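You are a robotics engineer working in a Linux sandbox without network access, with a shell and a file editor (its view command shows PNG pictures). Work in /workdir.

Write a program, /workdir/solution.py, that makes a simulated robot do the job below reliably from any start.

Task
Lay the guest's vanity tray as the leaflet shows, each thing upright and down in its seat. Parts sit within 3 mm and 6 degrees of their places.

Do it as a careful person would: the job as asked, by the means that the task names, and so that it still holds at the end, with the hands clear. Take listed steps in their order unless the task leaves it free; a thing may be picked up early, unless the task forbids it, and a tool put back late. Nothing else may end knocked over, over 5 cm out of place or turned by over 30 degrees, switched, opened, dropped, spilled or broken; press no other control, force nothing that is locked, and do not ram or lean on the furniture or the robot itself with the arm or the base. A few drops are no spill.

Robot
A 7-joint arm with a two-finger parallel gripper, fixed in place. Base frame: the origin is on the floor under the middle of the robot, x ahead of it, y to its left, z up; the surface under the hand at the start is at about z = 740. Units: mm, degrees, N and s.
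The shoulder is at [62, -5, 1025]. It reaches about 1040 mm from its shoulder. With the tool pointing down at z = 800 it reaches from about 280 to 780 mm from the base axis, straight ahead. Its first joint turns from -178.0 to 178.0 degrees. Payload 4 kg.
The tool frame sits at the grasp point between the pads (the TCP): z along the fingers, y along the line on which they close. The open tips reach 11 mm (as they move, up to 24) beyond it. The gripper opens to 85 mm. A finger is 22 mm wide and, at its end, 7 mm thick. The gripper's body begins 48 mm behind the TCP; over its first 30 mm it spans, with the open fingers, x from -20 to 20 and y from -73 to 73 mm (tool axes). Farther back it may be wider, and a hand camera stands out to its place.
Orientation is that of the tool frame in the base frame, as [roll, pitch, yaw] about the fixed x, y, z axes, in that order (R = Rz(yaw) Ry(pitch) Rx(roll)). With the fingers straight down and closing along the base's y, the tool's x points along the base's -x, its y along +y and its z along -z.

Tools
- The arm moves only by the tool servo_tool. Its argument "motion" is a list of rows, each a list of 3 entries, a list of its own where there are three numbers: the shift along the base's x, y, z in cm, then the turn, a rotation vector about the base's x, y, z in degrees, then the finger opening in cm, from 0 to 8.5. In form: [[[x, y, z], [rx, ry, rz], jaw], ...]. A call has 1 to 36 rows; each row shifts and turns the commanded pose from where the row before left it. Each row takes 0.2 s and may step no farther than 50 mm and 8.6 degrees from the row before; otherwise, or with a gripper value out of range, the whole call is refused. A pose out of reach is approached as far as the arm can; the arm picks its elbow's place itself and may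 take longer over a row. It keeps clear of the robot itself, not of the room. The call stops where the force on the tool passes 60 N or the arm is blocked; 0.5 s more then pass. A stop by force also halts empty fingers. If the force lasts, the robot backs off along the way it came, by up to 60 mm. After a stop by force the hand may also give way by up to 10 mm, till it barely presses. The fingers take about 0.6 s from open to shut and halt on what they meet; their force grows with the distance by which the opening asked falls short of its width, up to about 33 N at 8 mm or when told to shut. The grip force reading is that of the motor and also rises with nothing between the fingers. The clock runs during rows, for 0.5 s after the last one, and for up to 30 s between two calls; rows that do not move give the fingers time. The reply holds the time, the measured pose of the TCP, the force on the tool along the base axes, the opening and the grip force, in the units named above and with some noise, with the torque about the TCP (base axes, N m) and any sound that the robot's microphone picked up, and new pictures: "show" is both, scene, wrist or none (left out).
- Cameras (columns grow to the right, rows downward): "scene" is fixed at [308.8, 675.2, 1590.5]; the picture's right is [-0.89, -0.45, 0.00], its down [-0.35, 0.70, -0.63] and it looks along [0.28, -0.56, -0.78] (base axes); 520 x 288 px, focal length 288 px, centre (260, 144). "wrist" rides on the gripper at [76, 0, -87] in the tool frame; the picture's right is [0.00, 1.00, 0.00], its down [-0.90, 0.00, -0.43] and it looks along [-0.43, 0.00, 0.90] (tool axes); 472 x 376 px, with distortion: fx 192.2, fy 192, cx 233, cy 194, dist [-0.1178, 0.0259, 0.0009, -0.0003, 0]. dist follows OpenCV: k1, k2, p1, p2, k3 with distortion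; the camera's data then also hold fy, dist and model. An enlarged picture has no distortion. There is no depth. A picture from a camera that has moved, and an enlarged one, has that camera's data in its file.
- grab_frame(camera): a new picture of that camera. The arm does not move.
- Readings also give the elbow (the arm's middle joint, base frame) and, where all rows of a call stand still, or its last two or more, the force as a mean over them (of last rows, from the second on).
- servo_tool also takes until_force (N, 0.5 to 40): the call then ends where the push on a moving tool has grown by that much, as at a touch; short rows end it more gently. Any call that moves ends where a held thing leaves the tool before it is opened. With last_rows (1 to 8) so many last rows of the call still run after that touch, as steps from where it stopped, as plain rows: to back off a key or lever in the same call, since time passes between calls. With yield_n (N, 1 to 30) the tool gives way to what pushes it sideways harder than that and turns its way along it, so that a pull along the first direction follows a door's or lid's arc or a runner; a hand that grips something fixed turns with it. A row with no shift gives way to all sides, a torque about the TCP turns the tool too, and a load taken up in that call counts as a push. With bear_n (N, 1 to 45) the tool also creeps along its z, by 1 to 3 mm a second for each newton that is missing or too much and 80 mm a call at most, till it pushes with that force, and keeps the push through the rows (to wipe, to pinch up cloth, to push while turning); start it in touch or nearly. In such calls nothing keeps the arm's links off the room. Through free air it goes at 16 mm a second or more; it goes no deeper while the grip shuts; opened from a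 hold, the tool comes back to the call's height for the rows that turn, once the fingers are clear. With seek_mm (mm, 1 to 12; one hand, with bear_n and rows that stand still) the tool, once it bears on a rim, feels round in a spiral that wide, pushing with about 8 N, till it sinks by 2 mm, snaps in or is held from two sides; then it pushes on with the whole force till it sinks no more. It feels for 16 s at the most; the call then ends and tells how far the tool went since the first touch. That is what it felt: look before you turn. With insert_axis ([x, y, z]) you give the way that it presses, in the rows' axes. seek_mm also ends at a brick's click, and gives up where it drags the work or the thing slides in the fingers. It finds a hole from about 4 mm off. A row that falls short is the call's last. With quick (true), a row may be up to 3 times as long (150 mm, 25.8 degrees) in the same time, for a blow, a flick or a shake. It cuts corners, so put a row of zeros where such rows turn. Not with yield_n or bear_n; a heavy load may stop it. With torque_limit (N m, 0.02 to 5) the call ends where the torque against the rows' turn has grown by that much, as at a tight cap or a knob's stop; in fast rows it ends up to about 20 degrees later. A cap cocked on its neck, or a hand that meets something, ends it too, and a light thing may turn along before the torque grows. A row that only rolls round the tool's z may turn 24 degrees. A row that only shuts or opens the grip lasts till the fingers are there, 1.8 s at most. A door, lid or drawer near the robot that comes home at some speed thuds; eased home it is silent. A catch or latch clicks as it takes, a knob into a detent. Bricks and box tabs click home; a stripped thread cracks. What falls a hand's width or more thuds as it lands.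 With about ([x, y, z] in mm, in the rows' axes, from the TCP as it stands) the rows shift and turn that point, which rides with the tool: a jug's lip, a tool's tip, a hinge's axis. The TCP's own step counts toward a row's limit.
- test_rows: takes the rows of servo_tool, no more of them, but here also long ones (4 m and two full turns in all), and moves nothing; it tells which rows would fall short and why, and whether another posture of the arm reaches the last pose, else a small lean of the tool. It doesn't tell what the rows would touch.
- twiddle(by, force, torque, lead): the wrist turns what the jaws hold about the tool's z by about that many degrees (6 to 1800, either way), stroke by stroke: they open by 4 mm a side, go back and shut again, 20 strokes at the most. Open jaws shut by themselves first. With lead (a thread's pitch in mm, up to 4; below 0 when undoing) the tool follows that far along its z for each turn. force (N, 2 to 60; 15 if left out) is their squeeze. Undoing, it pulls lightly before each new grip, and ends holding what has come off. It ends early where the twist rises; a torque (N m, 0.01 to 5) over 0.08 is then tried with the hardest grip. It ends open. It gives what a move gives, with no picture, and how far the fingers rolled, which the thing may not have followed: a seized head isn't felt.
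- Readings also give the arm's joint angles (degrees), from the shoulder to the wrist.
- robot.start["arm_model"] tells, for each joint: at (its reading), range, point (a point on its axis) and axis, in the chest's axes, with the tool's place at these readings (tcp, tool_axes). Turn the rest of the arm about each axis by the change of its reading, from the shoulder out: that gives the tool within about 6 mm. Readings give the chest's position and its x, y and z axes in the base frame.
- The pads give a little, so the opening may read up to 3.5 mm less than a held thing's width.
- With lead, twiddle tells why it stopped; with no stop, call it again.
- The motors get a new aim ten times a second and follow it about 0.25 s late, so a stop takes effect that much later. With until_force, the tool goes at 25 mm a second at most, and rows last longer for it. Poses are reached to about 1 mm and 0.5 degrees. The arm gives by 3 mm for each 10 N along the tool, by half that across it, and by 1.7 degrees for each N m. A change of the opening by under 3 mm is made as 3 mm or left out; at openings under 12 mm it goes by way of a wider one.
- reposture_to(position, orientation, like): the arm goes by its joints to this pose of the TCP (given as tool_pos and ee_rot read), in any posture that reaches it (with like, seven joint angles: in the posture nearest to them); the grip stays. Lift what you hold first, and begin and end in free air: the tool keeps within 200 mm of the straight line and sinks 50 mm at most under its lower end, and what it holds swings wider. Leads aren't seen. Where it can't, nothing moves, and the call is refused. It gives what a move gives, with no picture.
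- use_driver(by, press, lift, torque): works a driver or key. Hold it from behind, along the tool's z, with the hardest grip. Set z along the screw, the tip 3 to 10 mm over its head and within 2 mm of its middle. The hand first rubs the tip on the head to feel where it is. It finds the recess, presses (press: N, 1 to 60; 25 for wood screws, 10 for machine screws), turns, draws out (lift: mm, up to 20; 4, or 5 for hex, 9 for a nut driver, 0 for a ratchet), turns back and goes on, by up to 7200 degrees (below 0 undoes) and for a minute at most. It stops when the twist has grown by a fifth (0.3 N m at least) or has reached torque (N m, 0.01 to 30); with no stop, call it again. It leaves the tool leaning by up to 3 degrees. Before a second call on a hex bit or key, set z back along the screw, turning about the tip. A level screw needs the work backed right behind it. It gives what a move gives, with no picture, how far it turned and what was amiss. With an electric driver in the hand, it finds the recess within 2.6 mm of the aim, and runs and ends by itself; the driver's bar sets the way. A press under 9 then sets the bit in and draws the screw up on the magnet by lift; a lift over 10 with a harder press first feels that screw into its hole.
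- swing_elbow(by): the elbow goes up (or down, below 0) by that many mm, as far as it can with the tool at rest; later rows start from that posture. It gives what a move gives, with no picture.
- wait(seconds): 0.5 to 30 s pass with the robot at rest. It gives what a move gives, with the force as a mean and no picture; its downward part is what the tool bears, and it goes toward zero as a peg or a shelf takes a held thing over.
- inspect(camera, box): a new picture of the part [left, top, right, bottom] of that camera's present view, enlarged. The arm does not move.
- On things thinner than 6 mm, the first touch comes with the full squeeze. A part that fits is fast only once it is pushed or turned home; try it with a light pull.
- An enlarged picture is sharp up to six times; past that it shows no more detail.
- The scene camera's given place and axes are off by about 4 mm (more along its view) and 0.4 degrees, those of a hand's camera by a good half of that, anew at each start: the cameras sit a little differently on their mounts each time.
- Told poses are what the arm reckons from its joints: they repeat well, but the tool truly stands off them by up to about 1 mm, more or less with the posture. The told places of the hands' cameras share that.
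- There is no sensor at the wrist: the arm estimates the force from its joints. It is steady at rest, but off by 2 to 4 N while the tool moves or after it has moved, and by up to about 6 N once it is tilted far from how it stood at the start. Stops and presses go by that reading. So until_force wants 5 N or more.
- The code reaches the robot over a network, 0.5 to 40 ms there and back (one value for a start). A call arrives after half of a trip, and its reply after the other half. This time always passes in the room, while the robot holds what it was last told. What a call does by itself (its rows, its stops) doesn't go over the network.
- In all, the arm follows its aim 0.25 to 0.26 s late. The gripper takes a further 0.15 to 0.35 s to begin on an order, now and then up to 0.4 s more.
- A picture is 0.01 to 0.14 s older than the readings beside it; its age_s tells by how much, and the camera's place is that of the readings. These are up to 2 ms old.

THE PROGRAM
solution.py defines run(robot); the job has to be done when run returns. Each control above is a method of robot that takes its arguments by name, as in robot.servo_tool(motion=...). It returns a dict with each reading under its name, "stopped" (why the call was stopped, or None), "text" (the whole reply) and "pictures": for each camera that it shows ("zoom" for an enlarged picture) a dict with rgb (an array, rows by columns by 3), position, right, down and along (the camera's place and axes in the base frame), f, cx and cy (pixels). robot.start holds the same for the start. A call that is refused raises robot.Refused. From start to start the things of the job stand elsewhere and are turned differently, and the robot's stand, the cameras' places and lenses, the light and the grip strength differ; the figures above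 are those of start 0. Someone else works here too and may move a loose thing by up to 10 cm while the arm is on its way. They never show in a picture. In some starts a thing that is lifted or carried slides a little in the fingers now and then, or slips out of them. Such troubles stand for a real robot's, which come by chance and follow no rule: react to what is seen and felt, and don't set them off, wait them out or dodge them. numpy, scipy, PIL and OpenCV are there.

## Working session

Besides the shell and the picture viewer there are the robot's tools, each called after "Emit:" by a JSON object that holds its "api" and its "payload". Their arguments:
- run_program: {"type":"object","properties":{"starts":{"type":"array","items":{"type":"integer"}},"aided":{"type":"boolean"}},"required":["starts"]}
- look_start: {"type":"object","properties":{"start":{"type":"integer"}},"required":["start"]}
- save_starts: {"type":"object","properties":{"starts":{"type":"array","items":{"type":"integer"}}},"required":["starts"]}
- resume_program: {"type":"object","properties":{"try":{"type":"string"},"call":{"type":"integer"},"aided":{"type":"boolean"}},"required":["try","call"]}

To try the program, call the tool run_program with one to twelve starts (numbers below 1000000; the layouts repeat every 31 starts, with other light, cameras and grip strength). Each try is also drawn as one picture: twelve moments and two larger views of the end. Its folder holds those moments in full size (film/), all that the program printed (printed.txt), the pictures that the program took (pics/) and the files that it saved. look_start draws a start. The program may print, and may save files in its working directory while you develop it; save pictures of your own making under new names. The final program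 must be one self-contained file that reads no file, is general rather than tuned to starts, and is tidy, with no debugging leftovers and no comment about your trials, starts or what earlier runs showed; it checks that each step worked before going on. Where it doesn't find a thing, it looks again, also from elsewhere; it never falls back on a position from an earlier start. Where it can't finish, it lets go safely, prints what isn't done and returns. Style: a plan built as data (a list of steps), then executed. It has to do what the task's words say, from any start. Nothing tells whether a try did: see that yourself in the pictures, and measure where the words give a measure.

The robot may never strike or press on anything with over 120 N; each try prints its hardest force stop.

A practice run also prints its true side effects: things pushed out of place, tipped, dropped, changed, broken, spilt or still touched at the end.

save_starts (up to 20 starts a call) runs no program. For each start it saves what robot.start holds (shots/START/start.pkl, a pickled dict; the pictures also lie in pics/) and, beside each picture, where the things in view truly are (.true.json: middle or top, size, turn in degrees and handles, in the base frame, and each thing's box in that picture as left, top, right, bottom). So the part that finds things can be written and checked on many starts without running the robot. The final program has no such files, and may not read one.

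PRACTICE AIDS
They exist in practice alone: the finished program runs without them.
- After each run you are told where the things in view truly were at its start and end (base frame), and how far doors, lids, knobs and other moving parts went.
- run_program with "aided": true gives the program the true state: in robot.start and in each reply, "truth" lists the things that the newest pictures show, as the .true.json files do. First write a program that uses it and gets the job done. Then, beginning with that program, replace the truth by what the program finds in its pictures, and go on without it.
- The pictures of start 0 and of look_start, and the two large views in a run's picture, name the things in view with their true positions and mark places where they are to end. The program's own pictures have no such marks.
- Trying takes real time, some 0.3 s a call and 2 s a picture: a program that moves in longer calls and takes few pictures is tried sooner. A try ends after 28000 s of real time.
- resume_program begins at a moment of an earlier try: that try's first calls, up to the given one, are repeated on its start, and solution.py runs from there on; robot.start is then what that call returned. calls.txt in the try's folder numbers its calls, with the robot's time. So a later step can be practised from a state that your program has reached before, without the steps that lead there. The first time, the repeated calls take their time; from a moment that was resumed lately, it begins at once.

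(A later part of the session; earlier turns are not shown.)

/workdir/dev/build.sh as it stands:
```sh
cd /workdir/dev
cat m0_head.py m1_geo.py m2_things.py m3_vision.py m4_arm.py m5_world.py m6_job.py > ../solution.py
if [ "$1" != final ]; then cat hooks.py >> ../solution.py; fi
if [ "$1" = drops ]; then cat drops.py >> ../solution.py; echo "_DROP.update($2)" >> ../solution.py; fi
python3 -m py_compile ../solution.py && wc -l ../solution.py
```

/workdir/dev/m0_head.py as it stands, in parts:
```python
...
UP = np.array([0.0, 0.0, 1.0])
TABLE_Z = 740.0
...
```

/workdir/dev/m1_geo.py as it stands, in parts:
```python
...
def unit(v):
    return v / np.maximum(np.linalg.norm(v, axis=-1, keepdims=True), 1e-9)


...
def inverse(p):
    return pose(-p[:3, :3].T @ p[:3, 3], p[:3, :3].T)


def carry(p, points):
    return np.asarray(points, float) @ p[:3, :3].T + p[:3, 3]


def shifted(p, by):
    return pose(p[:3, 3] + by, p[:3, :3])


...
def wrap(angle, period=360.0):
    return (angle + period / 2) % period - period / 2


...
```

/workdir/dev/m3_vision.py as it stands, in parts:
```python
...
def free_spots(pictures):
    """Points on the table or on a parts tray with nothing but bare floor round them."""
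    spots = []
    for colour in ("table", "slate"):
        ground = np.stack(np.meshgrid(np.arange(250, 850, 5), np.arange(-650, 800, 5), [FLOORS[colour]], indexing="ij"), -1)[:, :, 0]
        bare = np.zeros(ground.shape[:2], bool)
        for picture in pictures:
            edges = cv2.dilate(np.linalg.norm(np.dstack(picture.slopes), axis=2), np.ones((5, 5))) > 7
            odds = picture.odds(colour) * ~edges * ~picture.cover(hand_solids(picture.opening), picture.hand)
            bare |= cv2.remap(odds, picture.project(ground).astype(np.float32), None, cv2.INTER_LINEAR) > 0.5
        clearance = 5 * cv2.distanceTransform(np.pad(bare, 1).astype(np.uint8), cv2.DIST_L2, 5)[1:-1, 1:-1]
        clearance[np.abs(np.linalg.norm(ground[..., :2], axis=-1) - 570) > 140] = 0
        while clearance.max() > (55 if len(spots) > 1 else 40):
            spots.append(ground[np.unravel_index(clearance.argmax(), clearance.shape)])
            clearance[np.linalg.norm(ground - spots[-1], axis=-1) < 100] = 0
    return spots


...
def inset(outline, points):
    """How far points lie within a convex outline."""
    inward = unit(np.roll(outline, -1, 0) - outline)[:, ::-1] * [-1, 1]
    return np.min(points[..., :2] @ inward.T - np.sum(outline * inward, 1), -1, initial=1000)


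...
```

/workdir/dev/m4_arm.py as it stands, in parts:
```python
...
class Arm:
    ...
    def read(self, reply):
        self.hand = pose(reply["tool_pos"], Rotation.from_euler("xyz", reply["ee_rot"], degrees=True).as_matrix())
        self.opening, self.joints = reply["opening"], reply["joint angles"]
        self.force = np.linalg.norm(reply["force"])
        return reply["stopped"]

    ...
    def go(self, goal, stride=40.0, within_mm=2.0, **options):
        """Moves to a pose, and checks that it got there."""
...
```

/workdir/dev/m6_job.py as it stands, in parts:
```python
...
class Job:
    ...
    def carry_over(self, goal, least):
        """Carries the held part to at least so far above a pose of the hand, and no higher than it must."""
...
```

```bash
cd /workdir; cat dev/m5_world.py
```

```text
# ---------------------------------------------------------------- knowing what stands where

SURVEY = [(520, azimuth) for azimuth in (-20, 10, 40)]
WIDER_SURVEY = [(600, -35), (600, 55), (400, 55), (400, 10), (400, -35), (650, 10)]
LEAFLET_SURVEY = [(680, 10, 70), (680, -15, 70), (680, 35, 70)]
WIDE_BOX = [63, 40, 403, 310]
FOUND = 1.2             # the merit from which a thing counts as spotted
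WRONG_COLOUR = -0.6     # the colour match below which a thing is not there


def ahead(points):
    return (points[..., 0] > 500) & (np.linalg.norm(points[..., :2], axis=-1) < 1250)


class World:
    """The poses of the things, and the looks that keep them up to date."""

    def __init__(self, robot, arm):
        self.robot, self.arm = robot, arm
        self.scene, self.wrist = (Camera(name, robot.start["pictures"][name]) for name in ("scene", "wrist"))
        self.mount = inverse(arm.hand) @ self.picture_of(self.wrist, self.wrist.lens).told
        self.table = np.zeros((0, 2))   # the table top's outline
        self.places = {}        # name: pose
        self.laid = {}          # name: pose in the tray's frame, of the parts that are in their seats
        self.vague = set()      # parts that have fallen or sit askew, and are yet to be measured
        self.spots = []         # free, level places to set a part down
        self.bumps = []         # points where a finger met something unseen

    def note(self, name, place):
        self.places[name] = place
        if name == TRAY:
            self.places.update({part: place @ local for part, local in self.laid.items()})

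    def middle_of(self, name):
        return carry(self.places[name], THINGS[name].middle)

    def stands(self, name):
        """Whether a part is known to stand upright on the table or on a tray's floor."""
        return name not in self.vague and tilt_of(self.places[name]) < 1 and self.places[name][2, 3] < TABLE_Z + 8

    def has_seat(self, step):
        """Whether what a part goes into is in its place."""
        return step.base == TRAY or step.base in self.laid

    def seat_of(self, step, yaw=0.0):
        return self.places[step.base] @ flat(*step.seat, yaw)

    def room(self, points, but=()):
        """How far points are from the floor and from the known things but some."""
        feet = [carry(self.places[name], THINGS[name].hull)[:, 2].min() for name in but if name in self.places]
        gap = points[:, 2] - min([FLOORS["slate"]] + feet)
        for bump in self.bumps:
            gap = np.minimum(gap, np.linalg.norm(points - bump, axis=1) - 5)
        for name, place in self.places.items():
            local = carry(inverse(place), points)
            if name not in but and np.linalg.norm(local - THINGS[name].middle, axis=1).min() < THINGS[name].radius + 60:
                for solid in THINGS[name].solids:
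                    gap = np.minimum(gap, solid.distance(local) - (20 if name == LEAFLET else 0))
        return gap

    def neighbours(self, name):
        """The parts within a finger's reach of this one that have nothing in them, the nearest first."""
        hull, gaps = carry(self.places[name], THINGS[name].hull), {}
        for other in set(STEPS) & set(self.places) - {name} - {STEPS[part].base for part in self.laid}:
            gaps[other] = min(solid.distance(carry(inverse(self.places[other]), hull)).min() for solid in THINGS[other].solids)
        return sorted((other for other in gaps if gaps[other] < 40), key=gaps.get)

    # -------- pictures

    def picture_of(self, camera, data):
        return Picture(camera, data, self.arm.hand, self.arm.opening)

    def zoom(self, camera, box):
        return self.picture_of(camera, self.robot.inspect(camera=camera.name, box=box)["pictures"]["zoom"])

    def look_at(self, points, margin=30.0):
        """A picture from the hand that takes in these points."""
        lens, local = self.wrist.lens, carry(inverse(self.arm.hand @ self.mount), points)
        depth = np.maximum(local[:, 2:], 30)
        pixels = np.vstack([[lens["cx"], lens["cy"]] + lens["f"] * (local[:, :2] + m) / depth for m in (-margin, margin)])
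        size = np.array(lens["rgb"].shape[1::-1])
        half = size * np.clip((np.ptp(pixels, axis=0) / size).max(), 0.36, 0.74) / 2
        middle = np.clip((pixels.min(0) + pixels.max(0)) / 2, half + 20, size - half - 20)
        return self.zoom(self.wrist, [int(v) for v in (*(middle - half), *(middle + half))])

    def look_at_thing(self, name, margin=30.0):
        return self.look_at(carry(self.places[name], THINGS[name].hull), margin)

    def view_from(self, radius, azimuth, lean=20):
        self.arm.withdraw()
        self.arm.go(pose(turn(0, 0, azimuth) @ [radius, 0, 1020], tool_axes(azimuth, lean)), 45, within_mm=10)
        picture = self.zoom(self.wrist, WIDE_BOX)
        self.table = table_outline(picture, self.table)
        return picture

    def views_of(self, name, twists, margin, slants=(0,)):
        """Pictures of a thing from several sides, beginning with the nearest; a slant makes the view flatter."""
        self.arm.withdraw()
        middle, pictures = self.middle_of(name), []
        outward = turn(0, 0, bearing(pose(middle)))
        for turned in sorted(twists, reverse=bool(twist(self.arm.hand) > 0)):
            for slant, lean in product(slants, range(0, 51, 5)):
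                axes = outward @ turn(0, -lean, 0) @ tool_axes(turned)
                back, lens = -axes @ turn(0, -slant, 0) @ self.mount[:3, 2], axes @ self.mount[:3, 3]
                hand = pose(middle + back * (TRAVEL_Z + lens[2] - middle[2]) / back[2] - lens, axes)
                if in_reach(hand) and self.room(carry(hand, hand_points(85)[0])).min() > 15:
                    self.arm.go(hand, within_mm=10)
                    pictures.append(self.look_at_thing(name, margin))
                    break
        if len(pictures) < 2:
            raise Mishap(f"the {name} cannot be viewed from two sides")
        return pictures

    # -------- searching

    def spot_all(self, pictures, names, fallen=False, allowed=None):
        """Finds things in pictures, the surest first, so that no two take the same place."""
        def best(name):
            found = [pair for picture in pictures for pair in spot(
                picture, name, self.places, allowed or (lambda points: inset(self.table, points) > 8), fallen)]
            return max(found, key=lambda pair: pair[0], default=(0.0, None))

        first = {name: best(name) for name in names}
        for name in sorted(first, key=lambda name: -first[name][0]):
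            merit, place = first[name]
            if merit > FOUND and any(np.linalg.norm((place - other)[:2, 3]) < 50 for other in self.places.values()):
                merit, place = best(name)
            if merit > FOUND:
                self.note(name, place)

    def search(self, pictures, names, fallen):
        """Looks for things in the pictures, and from elsewhere for those that do not show."""
        self.spot_all(pictures, names, fallen)
        for view in WIDER_SURVEY:
            missing = [name for name in names if name not in self.places]
            if missing:
                self.spot_all([self.view_from(*view)], missing, fallen)

    def survey(self):
        """Finds the table, the leaflet, the tray and the parts, and learns how the hand's camera sits."""
        self.places = {}
        picture = self.picture_of(self.scene, self.scene.lens)
        self.table = table_outline(picture, self.table)
        self.spot_all([picture], [LEAFLET], allowed=ahead)
        pictures = [self.view_from(*view) for view in SURVEY]
        for view in LEAFLET_SURVEY:
            if LEAFLET not in self.places:
                self.spot_all([self.view_from(*view)], [LEAFLET], allowed=ahead)
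        self.search(pictures, [TRAY] + [step.part for step in PLAN], False)
        if TRAY not in self.places:
            raise Mishap("the tray does not show")
        self.spots = free_spots(pictures)
        self.note(TRAY, calibrate(self.views_of(TRAY, (-80, 0, 80), 15), self.places[TRAY], self.places))

    def take_stock(self):
        """After a mishap, finds out anew where everything is."""
        pictures = [self.view_from(*view) for view in SURVEY]
        if TRAY not in self.places or not any(self.measure(picture, TRAY, 5) for picture in pictures):
            for name in [TRAY, *self.laid]:
                self.places.pop(name, None)
            self.search(pictures, [TRAY], False)
            if TRAY not in self.places:
                raise Mishap("the tray does not show")
        self.spots = free_spots(pictures)
        for name in set(self.places) - {TRAY, LEAFLET} - set(self.laid) - self.vague:
            nearest = min(pictures, key=lambda p: np.linalg.norm(p.project(self.middle_of(name)) - p.centre))
            if not self.measure(nearest, name, 4):
                del self.places[name]
        self.review([step for step in PLAN if step.part in self.laid or step.part not in self.places])
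        missing = [step.part for step in PLAN if step.part not in self.places]
        self.search(pictures, missing, True)
        self.vague.update(missing)

    # -------- measuring

    def measure(self, picture, name, spread):
        """Measures a thing at rest near its known place; tells whether it is there."""
        round_one = not THINGS[name].period and tilt_of(self.places[name]) < 10
        turned = 0 if round_one else min(spread, 50 * spread / THINGS[name].radius)
        fit = fit_edges([picture], name, self.places[name], (spread, spread, 0, 0, 0, turned), self.places)
        match = colour_match([picture], name, fit.pose, self.places)
        there = match > WRONG_COLOUR and fit.quality > (0.45 if match > 0.15 else 0.7)
        if there:
            self.note(name, fit.pose)
        return there

    def floor_under(self, picture, name):
        """The height of what a part stands on, told by the colour round its foot."""
        place = self.places[name]
        ring = carry(place, Solid.ring(np.add(THINGS[name].solids[0].outline, 5), 3)[0])
        pixels = picture.project(ring[~picture.hidden(ring, self.places)])
        columns, rows = np.round(pixels[picture.inside(pixels)]).astype(int).T
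        odds = {colour: picture.odds(colour)[rows, columns].sum() for colour in FLOORS}
        odds["slate"] *= 2
        return FLOORS[max(odds, key=odds.get)] if max(odds.values()) > 3 else place[2, 3]

    def sight(self, name, spread):
        """Looks at a part again, and follows it if it has been moved."""
        picture = self.look_at_thing(name)
        if not self.measure(picture, name, spread):
            before, stood = self.middle_of(name), self.stands(name)
            del self.places[name]
            picture = self.zoom(self.wrist, WIDE_BOX)
            self.spot_all([picture], [name], not stood, lambda points: np.linalg.norm(points - before, axis=-1) < 140)
            if name not in self.places:
                raise Mishap(f"the {name} is gone from its place")
        if self.stands(name):
            lift = self.floor_under(picture, name) - self.places[name][2, 3]
            if abs(lift) > 0.3:
                self.places[name] = shifted(self.places[name], lift * UP)
                self.measure(picture, name, 3)

    def trace(self, name):
        """Measures, from all sides, a part that may lie any way."""
        thing = THINGS[name]
        pictures = self.views_of(name, (-125, -45, 45, 125), 60)
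        fit = fit_any_way(pictures, name, self.places[name], self.places)
        place = fit.pose
        if fit.quality < 0.5 or colour_match(pictures, name, place, self.places) < WRONG_COLOUR:
            del self.places[name]
            raise Mishap(f"the {name} cannot be made out")
        if thing.solids[0].hole is not None:
            if abs(place[2, 2]) < 0.7:
                self.places[name] = place
                along = np.degrees(np.arctan2(place[1, 2], place[0, 2])) - bearing(place)
                pictures = self.views_of(name, np.clip(wrap(along + np.array([0, 180])), -125, 125), 30, (18, 9, 0))
            place = mouth_first(pictures, name, place, self.places)
        place = tidied(name, place)
        floor = min(FLOORS.values(), key=lambda z: abs(z - place[2, 3]))
        if tilt_of(place) < 3 and abs(floor - place[2, 3]) < 2.5:
            place = thing.resting(*carry(place, thing.middle)[:2], floor, turn(0, 0, yaw_of(place)))
        self.places[name] = place
        self.vague.discard(name)

    def review(self, steps):
        """Views the tray from three sides, and keeps as laid only those of these parts that are down in their seats."""
        pictures = self.views_of(TRAY, (-80, 0, 80), 25)
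        fits = [fit_edges([picture], TRAY, self.places[TRAY], (3, 3, 0.7, 0.15, 0.15, 1), self.places) for picture in pictures]
        if min(fit.quality for fit in fits) < 0.4:
            raise Mishap("the tray is gone from its place")
        tray = np.mean([fit.pose for fit in fits], 0)
        self.note(TRAY, flat(*tray[:2, 3], TABLE_Z, yaw_of(tray)))
        for picture, fit in zip(pictures, fits):
            picture.told = self.places[TRAY] @ inverse(fit.pose) @ picture.told
        for step in steps:
            covered = any(other.base == step.part and other.part in self.laid for other in PLAN)
            if not covered and not self.seated(pictures, step):
                self.laid.pop(step.part, None)
                self.vague.add(step.part)

    def seated(self, pictures, step):
        """Notes a part as laid if the pictures show it in its seat, and not rather above it."""
        name, thing = step.part, THINGS[step.part]
        if not self.has_seat(step):
            return False
        seat, turned = self.seat_of(step), 1 if thing.period else 0
        snug = fit_edges(pictures, name, seat, (step.play / 2, step.play / 2, 0, 0, 0, turned), self.places)
        free = fit_edges(pictures, name, shifted(seat, 3 * UP), (3, 3, 4, 4, 4, 2 * turned), self.places)
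        if colour_match(pictures, name, snug.pose, self.places) < WRONG_COLOUR or max(snug.quality, free.quality) < 0.5:
            self.places.pop(name, None)
            return False
        raised = carry(free.pose - seat, thing.middle)[2] > 2.5 and free.score > snug.score + 0.1
        self.places[name] = free.pose if raised or snug.quality < 0.5 else snug.pose
        return self.accept(step)

    def accept(self, step):
        """Notes a part as laid if its measured pose is that of its seat."""
        if not self.has_seat(step):
            return False
        seat, thing = self.seat_of(step), THINGS[step.part]
        off = inverse(seat) @ self.places[step.part]
        x, y, z = carry(off, thing.middle) - thing.middle
        if np.hypot(x, y) > 2.6 or z > 2.2 or tilt_of(off) > 5 or (thing.period and abs(wrap(yaw_of(off), thing.period)) > 5):
            return False
        self.places[step.part] = seat @ flat(*np.clip([x, y], -step.play, step.play), 0, yaw_of(off))
        self.laid[step.part] = inverse(self.places[TRAY]) @ self.places[step.part]
        self.vague.discard(step.part)
        return True
```

```bash
cd /workdir; cat dev/m6_job.py
```

```text
# ---------------------------------------------------------------- choosing a grasp

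@dataclass
class Grasp:
    grip: np.ndarray    # the hand's pose in the part's frame
    width: float        # the part's width between the fingers
    opening: float      # the opening on the way down
    target: np.ndarray  # the part's pose when it is let go


def seat_grip(step, heading, lean):
    """The hand's pose in the frame of a part that is to go into its seat."""
    axes = tool_axes(heading, lean)
    back = min((THINGS[step.part].height - step.tips) / 2, 15)
    height = step.tips + 11 * abs(axes[2, 0]) - back * axes[2, 2]
    return pose(height * UP - (tip_reach(step.width) - back) * axes[:, 2], axes)


def crowding(world, hand, opening, but):
    """The cost of bringing the hand straight down to a pose."""
    if not in_reach(hand) or not in_reach(at_height(hand, TRAVEL_Z)):
        return np.inf
    points, margins = hand_points(opening)
    points = carry(hand, points)
    gap = (world.room(np.vstack([points + rise * UP for rise in (0, 15, 35, 60)]), but) - np.tile(margins, 4)).min()
    return max(6 - gap, 0) + 20 * max(-gap, 0) + abs(twist(hand)) / 60 + max(abs(twist(hand)) - 100, 0) / 10


def best_opening(world, hand, width, but):
    """The cost of taking a part with the hand at this pose, and the opening for it."""
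    return min((crowding(world, hand, min(width + extra, 85), but) + (24 - extra) / 5, min(width + extra, 85))
               for extra in (24, 12))


def grasp_for_seat(world, step):
    """The grasp with the most room at both ends, the least lean and the best view of the seat; None if none will do."""
    thing, place = THINGS[step.part], world.places[step.part]
    headings = (step.across - 90, step.across + 90) if thing.period else range(0, 360, 15)
    seat = world.seat_of(step)
    foot = carry(seat, Solid.ring(thing.solids[0].outline, 8)[0] + (step.depth + 1) * UP)
    screens = {name: p for name, p in world.places.items() if name not in (step.part, step.base)}
    options = []
    for lean in (0, 5, 10, 15, 20, 25, 30, 35, -10, -20):
        takes, puts = [], []
        for heading in headings:
            grip = seat_grip(step, heading, lean)
            takes.append((*best_opening(world, place @ grip, step.width, [step.part]), heading))
            hidden = hidden_from((seat @ grip @ world.mount)[:3, 3], foot, screens).mean()
            puts.append((crowding(world, seat @ grip, step.width + 8, [step.part, step.base]) + 15 * hidden, heading))
        (take_cost, opening, heading), (put_cost, put_heading) = min(takes), min(puts)
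        options.append((take_cost + put_cost + abs(lean) / 3,
                        Grasp(seat_grip(step, heading, lean), step.width, opening, world.seat_of(step, put_heading - heading))))
    cost, grasp = min(options, key=lambda pair: pair[0])
    return grasp if cost < 60 else None


def resting_place(world, name, grip, width, tilts):
    """The cost and the pose of the best free spot for a part in this grip; `tilts` gives each tilt its cost."""
    thing, options = THINGS[name], [(np.inf, None)]
    source = (world.places[name] if name in world.places else world.arm.hand)[:3, 3]
    lean = np.degrees(np.arctan2(grip[2, 0], -grip[2, 2]))
    for x, y, z in world.spots:
        distance = np.hypot(x - source[0], y - source[1]) / 100 + abs(np.hypot(x, y) - 560) / 30
        if z == TABLE_Z and not thing.period:
            distance += 3 + max(170 - inset(world.table, np.array([x, y])), 0) / 10     # it might roll off
        for tilt, penalty in tilts.items():
            for turned in range(-135, 136, 45) if abs(wrap(lean + tilt)) <= 75 else ():
                axes = tool_axes(bearing(flat(x, y, z)) + turned, lean + tilt) @ grip[:3, :3].T
                target = thing.resting(x, y, z, axes)
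                cost = penalty + distance + abs(wrap(lean + tilt)) / 10 + 5 * unit(target[:2, 3]) @ axes[:2, 2]
                if cost < options[-1][0] and world.room(carry(target, thing.hull) + 15 * UP, [name]).min() > 10:
                    cost += crowding(world, target @ grip, min(width + 12, 85), [name])
                    if cost < options[-1][0]:
                        options.append((cost, target))
    return options[-1]


def grips_round(thing, headings):
    """Grips on a part from all sides: for each side, the width, the cost of each tilt at release, and the grips by depth."""
    for solid, heading in product(thing.solids[-2:], headings):
        centre, width = (solid.z0 + solid.z1) / 2 * UP, 2 * np.broadcast_to(solid.outline, 2)[int(heading % 180 == 0)]
        steady = [tilt for tilt in (15, 30, 45, 60) if tilt < 0.75 * thing.tipping(heading)]
        tilts = {0: 0, 90: 45, -90: 45, **{side * tilt: 10 + tilt / 2 for tilt in steady for side in (1, -1)}}
        for lean in range(-180, 180, 15) if width < 82 else ():
            axes = tool_axes(heading, lean)
            body = (thing.hull - centre) @ axes
            behind = -body[(np.abs(body[:, 0]) < 20) & (np.abs(body[:, 1]) > width / 2 - 5), 2].min(initial=0)
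            yield width, tilts, {back: pose(centre - (tip_reach(width) - back) * axes[:, 2], axes)
                                 for back in (14, 9, 5, 2, -5) if behind + back < FINGER_LENGTH}


def grasp_for_table(world, name):
    """A grasp that takes a part from wherever it lies to a free spot, upright or a step nearer to that."""
    thing, place = THINGS[name], world.places[name]
    takes = []
    for width, tilts, grips in grips_round(thing, range(0, 360, 90 if thing.period or tilt_of(place) > 10 else 30)):
        for back, grip in grips.items():
            _, slope, steepness = (place @ grip)[2, :3]
            if steepness < -0.45 and abs(slope) < 0.65:
                cost, opening = best_opening(world, place @ grip, width, [])
                cost += crowding(world, place @ grip, width, [name]) + (14 - back) + 10 * (1 + steepness) + 150 / width
                takes.append((cost, opening, grip, width, tilts))
    options = [(160, None)]
    for take_cost, opening, grip, width, tilts in sorted(takes, key=lambda take: take[0]):
        if take_cost < options[-1][0]:
            cost, target = resting_place(world, name, grip, width, tilts)
            if take_cost + cost < options[-1][0]:
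                options.append((take_cost + cost, Grasp(grip, width, opening, target)))
    return options[-1][1]


def grasp_by_edges(world, name):
    """A grasp across the long edges of a thin part that lies on its face."""
    place, middle = world.places[name], world.middle_of(name)
    options = [(60, None)]
    for side in (1, -1):
        axes = tool_axes(yaw_of(place) + 90 - 90 * side, side * np.degrees(np.arcsin(place[2, 0])))
        body = (carry(place, THINGS[name].hull) - middle) @ axes
        width = np.ptp(body[:, 1])
        hand = pose(middle + (body[:, 2].max() - 1 - tip_reach(width)) * axes[:, 2], axes)
        cost, opening = best_opening(world, hand, width, [name])
        if cost < options[-1][0]:
            options.append((cost, Grasp(inverse(place) @ hand, width, opening, None)))
    return options[-1][1]


# ---------------------------------------------------------------- the job

THIN = 10.0     # a part thinner than this shows the camera only its edge, and hides how it slides in the fingers


class Job:
    def __init__(self, robot):
        self.arm = Arm(robot)
        self.world = World(robot, self.arm)
        self.part = None    # the part that was taken last

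    def approach(self, name, grasp):
        """Brings the open fingers down round a part, looking again on the way; tells whether it stayed in its place."""
        arm, world, planned = self.arm, self.world, self.world.places[name]
        hand = planned @ grasp.grip
        tips = carry(hand, hand_points(grasp.opening)[0])[:, 2].min()
        clear = carry(planned, THINGS[name].hull)[:, 2].max() - tips + 8
        arm.withdraw()
        arm.jaw = grasp.opening
        for rise in (max(TRAVEL_Z - hand[2, 3], clear), clear):
            hand = world.places[name] @ grasp.grip
            arm.go(at_height(hand, hand[2, 3] + rise))
            before = world.middle_of(name)
            world.sight(name, 5)
            change = inverse(planned) @ world.places[name]
            if np.linalg.norm(change[:3, 3]) > 14 or np.linalg.norm(rotvec(change[:3, :3])) > 12:
                return False
        if np.linalg.norm(world.middle_of(name) - before) > 3:
            return False
        hand = world.places[name] @ grasp.grip
        if arm.miss(shifted(hand, clear * UP)) > 2.5:
            arm.go(shifted(hand, clear * UP), 10)
        if arm.glide(hand, 5, until_force=8) and arm.miss(hand) > 3:
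            world.bumps += list(carry(arm.hand, hand_points(arm.opening)[0][:18]))
            world.vague.add(name)
            raise Mishap(f"the fingers met something on the way to the {name}")
        return True

    def take(self, name, grasp):
        """Closes the fingers, which centre and square the part, and checks that they hold it."""
        arm, world = self.arm, self.world
        arm.grip(grasp.width - 10)
        if not -4.5 < arm.opening - grasp.width < 2.5:
            world.vague.add(name)
            raise Mishap(f"the fingers did not close on the {name}")
        off = inverse(world.places.pop(name) @ grasp.grip) @ arm.hand
        self.part, arm.held = name, inverse(grasp.grip @ pose(off[:3, 3] * [1, 0, 1], turn(0, rotvec(off[:3, :3])[1], 0)))
        world.laid.pop(name, None)
        world.bumps = []

    def carry_over(self, goal, least):
        """Carries the held part to at least so far above a pose of the hand, and no higher than it must."""
        arm = self.arm
        points = np.vstack([carry(arm.held, THINGS[self.part].hull), hand_points(arm.opening)[0]])
        lowest = max(arm.hand[2, 3] + 25, goal[2, 3] + least)
        for z in [lowest, *np.arange(lowest + 8, 1000, 8)]:
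            start, end = at_height(arm.aim, z), at_height(goal, z)
            at = arm.way(start, end)[0]
            if all(self.world.room(carry(at(share), points)).min() > 18 for share in np.linspace(0, 1, 40)):
                break
        arm.go(start, 15)
        arm.go(end, 28)

    def let_go(self):
        """Opens the fingers and draws them up clear of the part."""
        arm = self.arm
        place, arm.held = arm.hand @ arm.held, None
        self.world.places[self.part] = place
        arm.grip(arm.opening + 10)
        if arm.opening > arm.jaw + 2:
            arm.grip(arm.opening + 10)
        tips = carry(arm.hand, hand_points(arm.opening)[0])[:, 2].min()
        arm.rise_to(arm.hand[2, 3] + carry(place, THINGS[self.part].hull)[:, 2].max() - tips + 15, 12)
        arm.jaw = 85.0

    def set_down(self, target):
        """Sets the held part down on a free spot."""
        arm = self.arm
        goal = target @ inverse(arm.held)
        try:
            self.carry_over(goal, 25)
            arm.go(shifted(goal, 15 * UP), 12, until_force=10)
        except Mishap:
            self.world.spots = [spot for spot in self.world.spots if np.linalg.norm((spot - target[:3, 3])[:2]) > 60]
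            raise
        arm.press(goal, 6)
        if arm.opening < THIN:
            self.let_sink(goal)
        self.let_go()
        self.world.vague.add(self.part)

    def free_hand(self):
        """Gets rid of what the fingers hold without dropping it, and lifts the hand."""
        arm = self.arm
        if arm.held is not None:
            arm.withdraw()
            grip = inverse(arm.held)
            target = resting_place(self.world, self.part, grip, arm.opening, {0: 0, 90: 45, -90: 45})[1]
            if target is None:
                arm.glide(shifted(arm.aim, (TABLE_Z - arm.aim[2, 3]) * UP), 5, until_force=8)
                self.let_go()
                self.world.vague.add(self.part)
            else:
                self.set_down(target)
        elif arm.hand[2, 3] < TRAVEL_Z - 20:
            arm.grip(max(arm.opening + 10, arm.jaw))
        arm.withdraw()
        arm.jaw = 85.0

    def tip_over(self, step):
        """Changes from a thin part's edges to its faces: the fingers point upward, and it falls onto the lower one."""
        arm, by_edges = self.arm, self.arm.held
        outward, axes = flat(0, 0, 0, bearing(arm.hand)), tool_axes(-90 if by_edges[1, 2] * by_edges[2, 2] > 0 else 90)
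        hanging = outward @ pose((560, 0, 1020), axes)
        arm.rise_to(TRAVEL_Z, 15)
        arm.go(hanging, 28, within_mm=10)
        arm.go(outward @ pose((780, 0, 1100), turn(0, -115, 0) @ axes), 15, within_mm=10)
        arm.held = None
        arm.grip(arm.opening + 8)
        arm.grip(0)
        if arm.opening > step.width / 2:
            arm.held = inverse(pose(tip_reach(step.width) * UP, tool_axes(0))) if arm.opening < THIN else by_edges
        arm.go(hanging, 15, within_mm=10)

    def measure_held(self, picture, taken):
        """Measures how the part sits in the fingers: as it was taken, slid down, or slid and turned."""
        name, hand = self.part, self.arm.hand
        spreads = {(1.2, 0.6, 0.6, 0, 0, 0.3): 0, (3, 0.6, 6, 0, 0, 0.3): 0.03, (5, 1, 7, 1, 10, 1): 0.18}
        if self.arm.opening < THIN:
            spreads = {(0, 0.6, 0, 0, 0, 0.5): 0}
        fits = [(fit_edges([picture], name, hand @ taken, spread, self.world.places, hand), doubt) for spread, doubt in spreads.items()]
        fit = max(fits, key=lambda pair: pair[0].score - pair[1])[0]
        if fit.quality < 0.4:
            raise Mishap(f"the {name} does not show in the fingers")
        self.arm.held = inverse(hand) @ fit.pose

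    def aim(self, step, taken):
        """Measures the held part and the tray in one picture; gives the hand's pose that seats the part."""
        arm, world, thing = self.arm, self.world, THINGS[step.part]
        picture = world.look_at(np.vstack([carry(arm.hand @ arm.held, thing.hull), carry(world.seat_of(step), thing.hull)]), 40)
        self.measure_held(picture, taken)
        world.places[step.part] = arm.hand @ arm.held
        there = world.measure(picture, TRAY, 2) or world.measure(picture, TRAY, 6)
        yaw = yaw_of(inverse(world.seat_of(step)) @ world.places.pop(step.part))
        if not there:
            raise Mishap("the tray is gone from its place")
        return world.seat_of(step, np.round(yaw / thing.period) * thing.period if thing.period else yaw) @ inverse(arm.held)

    def line_up(self, step, taken):
        """Hovers just over the seat till the held part is in line with it; gives the hand's pose that seats the part."""
        arm, goal = self.arm, self.aim(step, taken)
        for _ in range(3):
            arm.glide(shifted(goal, (step.depth + (10 if step.width < THIN else 5)) * UP), 5, until_force=10)
            goal = self.aim(step, taken)
            if arm.miss(shifted(goal, (arm.hand - goal)[2, 3] * UP)) < 1.2:
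                break
        return goal

    def put(self, step, grasp):
        """Brings the held part over its seat, lines it up, and lowers it till it is down."""
        arm, taken = self.arm, self.arm.held
        self.carry_over(grasp.target @ inverse(taken), step.depth + 14)
        for attempt in range(4):
            goal = self.line_up(step, taken)
            tips = carry(goal, hand_points(arm.opening)[0][:18])
            spare = min((rise for rise in np.arange(0, 9, 0.5) if self.world.room(tips + rise * UP).min() > 1), default=9)
            if spare:
                arm.glide(shifted(goal, spare * UP), 2.5, until_force=8)
            else:
                arm.press(goal, 8)
            if (arm.hand - goal)[2, 3] > spare + 2:
                goal = self.aim(step, taken)
                short = (arm.hand - goal)[2, 3] - spare
                if 2 < short < step.depth - 2:
                    arm.press(shifted(arm.aim, -short * UP), 15)
                elif short > 2 and attempt:
                    arm.feel_in(10)
            short = (arm.hand - goal)[2, 3] - spare
            if short < (step.depth - 3 if step.width < THIN or step.tight or attempt == 3 else 2.2):
                if spare > 2:
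                    self.let_sink(goal)
                return
            arm.rise_to(goal[2, 3] + step.depth + 8, 5)
        raise Mishap(f"the {step.part} does not go into its seat")

    def let_sink(self, goal):
        """Lets a part drop the last bit between the fingers, and squares it with a second pinch."""
        arm = self.arm
        seat, width, arm.held = goal @ arm.held, arm.opening, None
        arm.grip(width + 6)
        arm.grip(width - 3)
        arm.held = inverse(arm.hand) @ seat

    def tamp(self, step):
        """Presses a part home with the shut finger tips."""
        arm = self.arm
        arm.grip(0)
        top = carry(self.world.seat_of(step), THINGS[step.part].height * UP)
        goal = shifted(arm.aim, top - carry(arm.aim, tip_reach(0) * UP))
        arm.go(shifted(goal, 10 * UP), 10)
        arm.press(goal, 25)
        arm.rise_to(goal[2, 3] + 15)
        arm.jaw = 85.0

    def move_aside(self, name):
        """Works a part toward standing upright on a free spot; tells whether there is room to take it."""
        world = self.world
        if name in world.vague:
            world.trace(name)
        on_its_face = STEPS[name].width < THIN and abs(world.places[name][2, 1]) > 0.64
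        grasp = grasp_by_edges(world, name) if on_its_face else grasp_for_table(world, name)
        if grasp and self.approach(name, grasp):
            self.take(name, grasp)
            if on_its_face:
                self.tip_over(STEPS[name])
                self.free_hand()
            else:
                self.set_down(grasp.target)
        elif grasp:
            world.vague.add(name)
        return grasp is not None

    def lay(self, step):
        """Works on a step: stands its part up or makes room for it if need be, seats it, and checks."""
        world, name = self.world, step.part
        for _ in range(8):
            if name not in world.places:
                raise Mishap(f"the {name} does not show")
            if name in world.vague:
                world.trace(name)
                if world.accept(step):
                    return
            grasp = grasp_for_seat(world, step) if world.stands(name) else None
            if grasp is None:
                if not any(self.move_aside(part) for part in [name, *world.neighbours(name)]):
                    world.vague.add(name)
                    raise Mishap(f"there is no room to take the {name}")
            elif self.approach(name, grasp):
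                self.take(name, grasp)
                self.put(step, grasp)
                self.let_go()
                if step.tight:
                    self.tamp(step)
                world.laid[name] = inverse(world.places[TRAY]) @ world.places[name]
                world.review([step])
                if name in world.laid:
                    return
        raise Mishap(f"the {name} could not be seated")

    def attempt(self, action, *arguments):
        """Runs an action, and tells whether it went without a mishap."""
        try:
            action(*arguments)
        except (Mishap, self.arm.robot.Refused) as mishap:
            print(f"Trouble: {mishap}.")
            return False
        return True

    def afresh(self, action):
        """Runs an action with the hand free, a few times if need be; tells whether it worked."""
        return any(self.attempt(self.free_hand) and self.attempt(action) for _ in range(5))


def run(robot):
    job = Job(robot)
    world, tries = job.world, dict.fromkeys(STEPS, 7)
    ready, checked = job.afresh(world.survey), False
    while ready:
        due = [step for step in PLAN if step.part not in world.laid and world.has_seat(step) and tries[step.part]]
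        if due:
            tries[due[0].part] -= 1
            worked = job.attempt(job.lay, due[0])
        elif not checked:
            worked = job.attempt(world.review, [step for step in PLAN if step.part in world.laid])
        else:
            break
        ready, checked = worked or job.afresh(world.take_stock), not due
    job.afresh(job.arm.park)
    undone = [step.part for step in PLAN if step.part not in world.laid]
    print(f"Not laid: {', '.join(undone)}." if undone else "The tray is laid.")
```

```bash
cd /workdir; cat dev/hooks.py dev/drops.py; cat ev.sh f.sh; cat dev/t_end.py; ls runs | tail -30
```

```text
# ======== development hooks
import pickle as _pk, time as _tm
_LOG = []; _F = open('dbg.txt', 'w'); _ST = {'t': 0, 'truth': {}, 'n': 0, 'job': None}
def _p(*a):
    print(*a, file=_F); _F.flush()
def _r(v, n=1): return np.round(np.asarray(v, float), n).tolist()
def _ps(p): return f"{_r(p[:3,3])} yaw {yaw_of(p):.1f} tilt {tilt_of(p):.1f}"
def _truth(r):
    j = _ST['job']
    for t in r.get('truth') or []:
        n = t['name']; o = _ST['truth'].get(n); held = j is not None and j.arm.held is not None and j.part == n
        if o and (np.abs(np.subtract(o['centre'], t['centre'])).max() > 1.5 or abs(o['tilt'] - t['tilt']) > 1):
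            small = np.abs(np.subtract(o['centre'], t['centre'])).max() < 8 and t['tilt'] < 3
            _p('      TRUTH' if held or small else '      MOVED', n, t['centre'], 'yaw', t['yaw'], 'tilt', t['tilt'], t['foot_top_z'], 'was', o['centre'])
        _ST['truth'][n] = t
        if held and np.linalg.norm(np.subtract(t['centre'], _ST['hand'][:3, 3])) < 45:
            c = carry(inverse(_ST['hand']), t['centre']); o = _ST.get('inhand')
            if o is not None and o[0] == n and np.linalg.norm(c - o[1]) > 2.2: _p('      SLID', n, _r(c - o[1]), 'tilt', t['tilt'], 'was', o[2])
            _ST['inhand'] = (n, c, t['tilt'])
    if j is not None and j.arm.held is None: _ST['inhand'] = None
class _Rob:
    def __init__(s, r): s.r = r; s.start = r.start; s.Refused = r.Refused; _truth(r.start)
    def __getattr__(s, k):
        def f(**kw):
            r = getattr(s.r, k)(**kw); _ST['n'] += 1
            if 'tool_pos' in r:
                m = kw.get('motion'); _ST['hand'] = pose(r['tool_pos'], Rotation.from_euler('xyz', r['ee_rot'], degrees=True).as_matrix())
                _p(f"  #{_ST['n']} t={r['t']:.0f}", len(m) if m else k, *[f'{a[:5]}={b}' for a, b in kw.items() if a != 'motion' and m], _r(r['tool_pos']), _r(r['ee_rot']), 'F', _r(r['force']), 'op', r['opening'], 'J' + ','.join(str(int(a)) for a in r['joint angles']), (r['stopped'] or '')[:17], r.get('sound') or '')
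                if 'out of reach' in r['text']: _p('      STOP short', r['text'].split('out of reach')[1][:130].split('\n')[0])
                if k == 'reposture_to': _p('   NOTE reposture')
                if r['stopped'] and 'as much as was asked' not in r['stopped']: _p('      STOP', r['stopped'])
            else:
                _p(f"  #{_ST['n']} pic", len(_LOG))
                j = _ST['job']; a = j.arm; w = j.world
                _LOG.append(dict(pic=list(r['pictures'].values())[0], cam=kw['camera'], hand=a.hand, opening=a.opening, truth=r.get('truth'), places=dict(w.places), laid=dict(w.laid), held=a.held, part=j.part, offset=w.wrist.offset, tint=w.wrist.tint, fits=[], n=_ST['n'], stack=list(_ST['stack']), spots=list(w.spots), table=w.table))
            _truth(r)
            return r
        return f
_fit0 = fit_edges
def fit_edges(pictures, name, guess, spread, others, frame=None):
    f = _fit0(pictures, name, guess, spread, others, frame)
    if not _ST.get('quiet'):
        d = inverse(guess) @ f.pose
        _p(f"      fit {name} {tuple(round(float(s),1) if s%1 else int(s) for s in spread)} q={f.quality:.2f}/{f.score:.2f} {_ps(f.pose)} by {_r((f.pose-guess)[:3,3])}")
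        for v in _LOG[::-1]:
            if any(v['pic']['rgb'] is p.rgb for p in pictures):
                v['fits'].append((name, f.pose, f.quality, guess, tuple(spread), dict(others), frame))
    return f
_spot0 = spot
def spot(picture, name, *a, **k):
    _ST['quiet'] = 1; r = _spot0(picture, name, *a, **k); _ST['quiet'] = 0
    if r and r[0][0] > 0.9: _p(f"      spot {name} {r[0][0]:.2f} {_ps(r[0][1])}")
    return r
_ST['stack'] = []
def _wrapped(f, name):
    def g(*a, **k):
        _p(name, *[x.part if isinstance(x, Step) else x for x in a if isinstance(x, (Step, str))])
        _ST['stack'].append(name)
        try: r = f(*a, **k)
        except Mishap as m:
            if not getattr(m, 'seen', 0): _p('MISHAP', name, m); m.seen = 1
            raise
        finally: _ST['stack'].pop()
        if isinstance(r, (bool, np.bool_)) and not r: _p('   NOTE', name, 'false', *[x.part if isinstance(x, Step) else x for x in a if isinstance(x, (Step, str))])
        if name.startswith('grasp'): _p('   NOTE no grasp' if r is None else f"   {'NOTE' if name[-1]=='e' else '->'} lean {np.degrees(np.arctan2(r.grip[2,0],-r.grip[2,2])):.0f} opening {r.opening} target {'' if r.target is None else _ps(r.target)}")
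        return r
    return g
for _c, _ns in ((World, ('survey', 'take_stock', 'trace', 'review', 'seated')), (Job, ('approach', 'take', 'put', 'let_go', 'lay', 'set_down', 'free_hand', 'tip_over', 'move_aside', 'tamp', 'let_sink'))):
    for _n in _ns: setattr(_c, _n, _wrapped(getattr(_c, _n), _n))
grasp_for_seat = _wrapped(grasp_for_seat, 'grasp_for_seat'); grasp_for_table = _wrapped(grasp_for_table, 'grasp_for_table'); grasp_by_edges = _wrapped(grasp_by_edges, 'grasp_by_edge')
_init0 = Job.__init__
def _init(self, robot): _init0(self, robot); _ST['job'] = self
Job.__init__ = _init
_run0 = run
def run(robot):
    t = _tm.process_time()
    try: _run0(_Rob(robot))
    finally:
        _p('END cpu', round(_tm.process_time() - t, 1))
        for v in _LOG:
            v['pic'] = dict(v['pic']); v['pic']['rgb'] = cv2.imencode('.png', v['pic']['rgb'])[1]
        _pk.dump(_LOG, open('log.pkl', 'wb'))


# ======== development: drops made on purpose, to practise the recovery
_DROP = dict(parts=None, p=0.5, far=0.0, tilt=45)
_put1 = Job.put
def _put(self, step, grasp):
    arm = self.arm
    if 'rng' not in _ST: _ST['rng'] = np.random.default_rng(int(abs(self.world.places[TRAY][0, 3]) * 7 + _DROP.get('seed', 0))); _ST['dropped'] = set()
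    rng = _ST['rng']; name = step.part
    if name not in _ST['dropped'] and (_DROP['parts'] is None or any(n in name for n in _DROP['parts'])):
        _ST['dropped'].add(name)
        if rng.random() < _DROP['p']:
            h = rng.uniform(30, 65); a = rng.uniform(0, 2 * np.pi); t = rng.uniform(_DROP.get('least', 0), _DROP['tilt']) * (rng.random() < 0.8 or 'least' in _DROP) * ('strip' not in name or _DROP.get('striptilt', 0))
            if rng.random() < _DROP['far']:
                goal = grasp.target @ inverse(arm.held); share = rng.uniform(0.3, 1)
                z = max(arm.hand[2, 3], goal[2, 3]) + 100
                arm.rise_to(z); arm.go(arm.way(arm.aim, at_height(goal, z))[0](share), within_mm=10); t = 0
                pts = np.vstack([carry(arm.held, THINGS[name].hull), hand_points(arm.opening)[0]])
                while self.world.room(carry(shifted(arm.aim, -5 * UP), pts)).min() > 30: arm.aim = shifted(arm.aim, -5 * UP)
                g, arm.aim = arm.aim, arm.hand; arm.go(g, within_mm=10)
            else:
                arm.rise_to(arm.hand[2, 3] + h, 15)
                ax = arm.aim[:3, :3] @ ([np.sign(np.cos(a)), 0, 0] if 'strip' in name else [np.cos(a), np.sin(a), 0])
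                g = pose(arm.aim[:3, 3], turn(*(t * ax)) @ arm.aim[:3, :3])
                if not in_reach(g): g = pose(arm.aim[:3, 3], turn(*(-t * ax)) @ arm.aim[:3, :3])
                if in_reach(g): arm.go(g, within_mm=10)
            _p('   NOTE DROP', name, 'h', round(h), 'tilt', round(t))
            arm.held = None; arm.grip(arm.opening + (25 if t else 4)); arm.send([arm.aim] * 3)
            raise Mishap('dropped on purpose')
    return _put1(self, step, grasp)
Job.put = _put

_sa0 = World.spot_all
def _sa(self, pictures, names, *a, **k):
    if _DROP.get('noleaf') and pictures[0].camera.name == 'scene': return
    return _sa0(self, pictures, names, *a, **k)
World.spot_all = _sa
for d in /workdir/runs/$1*; do echo "== $(basename $d)"; grep -h -e MOVED -e SLID -e STOP -e MISHAP -e NOTE $d/dbg.txt | grep -v -e "on purpose" -e "NOTE reposture" | sed 's/\[[0-9.]*, [0-9.]*\] was/was/; s/\.0\b//g; s/^ *//; s/\(\.[0-9]\)[0-9]*/\1/g; s/; the commanded.*//' | cut -c1-120 | head -${2:-14}; done
# f.sh run pattern nlines [k-th match] : log without the routine lines
grep -v -e "^  #.*pic" -e KEYS /workdir/runs/$1/dbg.txt | awk -v pat="$2" -v k=${4:-1} '$0~pat{c++} c>=k' | awk '/^take_stock/{s=1;print;next} /^(lay|MISHAP)/{s=0} {if(!s|| /spot|MOVED|STOP/)print}' | grep -v -e "^seated" -e "fit vanity" | awk '/\(5, 5, 6, 10/{n++; if(n>0)next} {print}' | cut -c1-${5:-170} | head -$3
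from lib import *
import sys,os,re
# true end poses against the seats, from the last truth of each logged run
for d in sorted(glob.glob('/workdir/runs/'+sys.argv[1]+'*')):
    L=pickle.load(open(d+'/log.pkl','rb')); T={t['name']:t for v in L for t in v['truth'] or []}
    t=open(d+'/dbg.txt').read(); tr=flat(*T[TRAY]['centre'][:2],740,T[TRAY]['yaw']); P={TRAY:tr}; out=[]
    for s in PLAN:
        P[s.part]=P[s.base]@flat(*s.seat); e=carry(inverse(P[s.part]),T[s.part]['centre'])-THINGS[s.part].middle
        out.append('%.1f/%.0f%s'%(np.hypot(*e[:2]),e[2],'' if T[s.part]['tilt']<2 else '!%d'%T[s.part]['tilt']))
    print(os.path.basename(d),' '.join(out),'seeks',t.count('seek_'),'takes',t.count('\ntake '),t.split('\n')[-2])
012_start12
013_start1
013_start12
013_start14
013_start15
013_start16
013_start17
013_start18
013_start19
014_start0
014_start2
014_start3
014_start4
015_start4
016_start5
016_start6
016_start7
016_start8
017_start10
017_start5
017_start7
017_start9
018_start11
018_start13
018_start14
018_start15
019_start11
019_start13
019_start15
019_start16
```

```bash
cd /workdir/dev; mkdir -p old/c5; cp m*.py old/c5/; python3 - <<'E'
import re
def sub(f,a,b):
    s=open(f).read(); assert s.count(a)==1,(f,a,s.count(a)); open(f,'w').write(s.replace(a,b))
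sub('m3_vision.py','''    """Points on the table or on a parts tray with nothing but bare floor round them."""''','''    """Points on the table or on a parts tray with bare floor round them, each with the points where that floor ends."""''')
sub('m3_vision.py','''        clearance[np.abs(np.linalg.norm(ground[..., :2], axis=-1) - 570) > 140] = 0
        while clearance.max() > (55 if len(spots) > 1 else 40):
            spots.append(ground[np.unravel_index(clearance.argmax(), clearance.shape)])
            clearance[np.linalg.norm(ground - spots[-1], axis=-1) < 100] = 0
''','''        border = ground[(clearance > 0) & (clearance < 6)]
        clearance[np.abs(np.linalg.norm(ground[..., :2], axis=-1) - 570) > 140] = 0
        while clearance.max() > (55 if len(spots) > 1 else 40):
            middle = ground[np.unravel_index(clearance.argmax(), clearance.shape)]
            spots.append((middle, border[np.linalg.norm(border - middle, axis=1) < 120]))
            clearance[np.linalg.norm(ground - middle, axis=-1) < 100] = 0
''')
sub('m5_world.py','''        self.spots = []         # free, level places to set a part down
''','''        self.spots = []         # free, level places to set a part down
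        self.tried = []         # points where a part has been set down
''')
sub('m6_job.py','''    for x, y, z in world.spots:
        distance = np.hypot(x - source[0], y - source[1]) / 100 + abs(np.hypot(x, y) - 560) / 30
        if z == TABLE_Z and not thing.period:
            distance += 3 + max(170 - inset(world.table, np.array([x, y])), 0) / 10     # it might roll off
''','''    for (x, y, z), border in world.spots:
        bother = np.hypot(x - source[0], y - source[1]) / 100 + abs(np.hypot(x, y) - 560) / 30
        bother += 4 * sum(np.hypot(x - point[0], y - point[1]) < 60 for point in world.tried)
        if z == TABLE_Z and not thing.period:
            bother += 3 + max(170 - inset(world.table, np.array([x, y])), 0) / 10     # it might roll off
''')
sub('m6_job.py','''                cost = penalty + distance + abs(wrap(lean + tilt)) / 10 + 5 * unit(target[:2, 3]) @ axes[:2, 2]
''','''                cost = penalty + bother + abs(wrap(lean + tilt)) / 10 + 5 * unit(target[:2, 3]) @ axes[:2, 2]
                cost += 20 * np.any(thing.solids[0].distance(carry(inverse(target), border)) < 5)
''')
sub('m6_job.py','''        try:
            self.carry_over(goal, 25)
            arm.go(shifted(goal, 15 * UP), 12, until_force=10)
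        except Mishap:
            self.world.spots = [spot for spot in self.world.spots if np.linalg.norm((spot - target[:3, 3])[:2]) > 60]
            raise
''','''        self.world.tried.append(target[:3, 3])
        try:
            self.carry_over(goal, 25)
            arm.go(shifted(goal, 15 * UP), 12, until_force=10)
        except Mishap:
            self.world.tried += 10 * [target[:3, 3]]
            raise
''')
E
cat lib.py | head -60; bash build.sh
```

```text
import glob,pickle,time
for _f in ('m0_head','m1_geo','m2_things','m3_vision','m4_arm','m5_world','m6_job'):
    exec(compile(open(f'/workdir/dev/{_f}.py').read(),f'/workdir/dev/{_f}.py','exec'))
def draw(pic,items,others={},k=2):
    im=cv2.resize(pic.rgb[:,:,::-1],None,fx=k,fy=k,interpolation=cv2.INTER_CUBIC)
    for n,p in items:
        P,uv,nn=pic.edges(n,p,{a:b for a,b in others.items() if a!=n})
        if len(P)==0: continue
        o,s=pic.ridges(uv,nn,4,3); ok=(s*np.exp(-.5*(o/.8)**2)).max(1)>.2
        for a,g in zip(uv,ok): cv2.circle(im,tuple(np.round((a+.5)*k-.5).astype(int)),1 if k>1 else 0,(0,255,0) if g else (0,0,255),-1)
    return im
def grid(ims,cols,out):
    h=max(i.shape[0] for i in ims); w=max(i.shape[1] for i in ims); M=np.zeros((h*((len(ims)+cols-1)//cols),w*cols,3),np.uint8)
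    for k,i in enumerate(ims): M[k//cols*h:k//cols*h+i.shape[0],k%cols*w:k%cols*w+i.shape[1]]=i
    cv2.imwrite('/workdir/v/'+out,M)
def load6(f):
    L=pickle.load(open(f,'rb')); T={t['name']:t for v in L for t in v['truth']}
    cams={'scene':Camera('scene',L[0]['pic']),'wrist':Camera('wrist',L[1]['pic'])}
    P=[(v['tag'],Picture(cams[v['cam']],v['pic'],pose(v['p'],v['R']),v['opening'])) for v in L]
    return P,{n:flat(*t['centre'][:2],t['foot_top_z'][0],t['yaw']) for n,t in T.items()}

def loadrun(d):
    L=pickle.load(open(f'/workdir/runs/{d}/log.pkl','rb')); P=[]
    for v in L:
        v['pic']['rgb']=cv2.imdecode(v['pic']['rgb'],1)
        c=Camera(v['cam'],v['pic'])
        if v['cam']=='wrist': c.offset=v['offset']; c.tint=v['tint']
        v['P']=Picture(c,v['pic'],v['hand'],v['opening'])
        v['T']={t['name']:t for t in v['truth'] or []}
    return L
1654 ../solution.py
```

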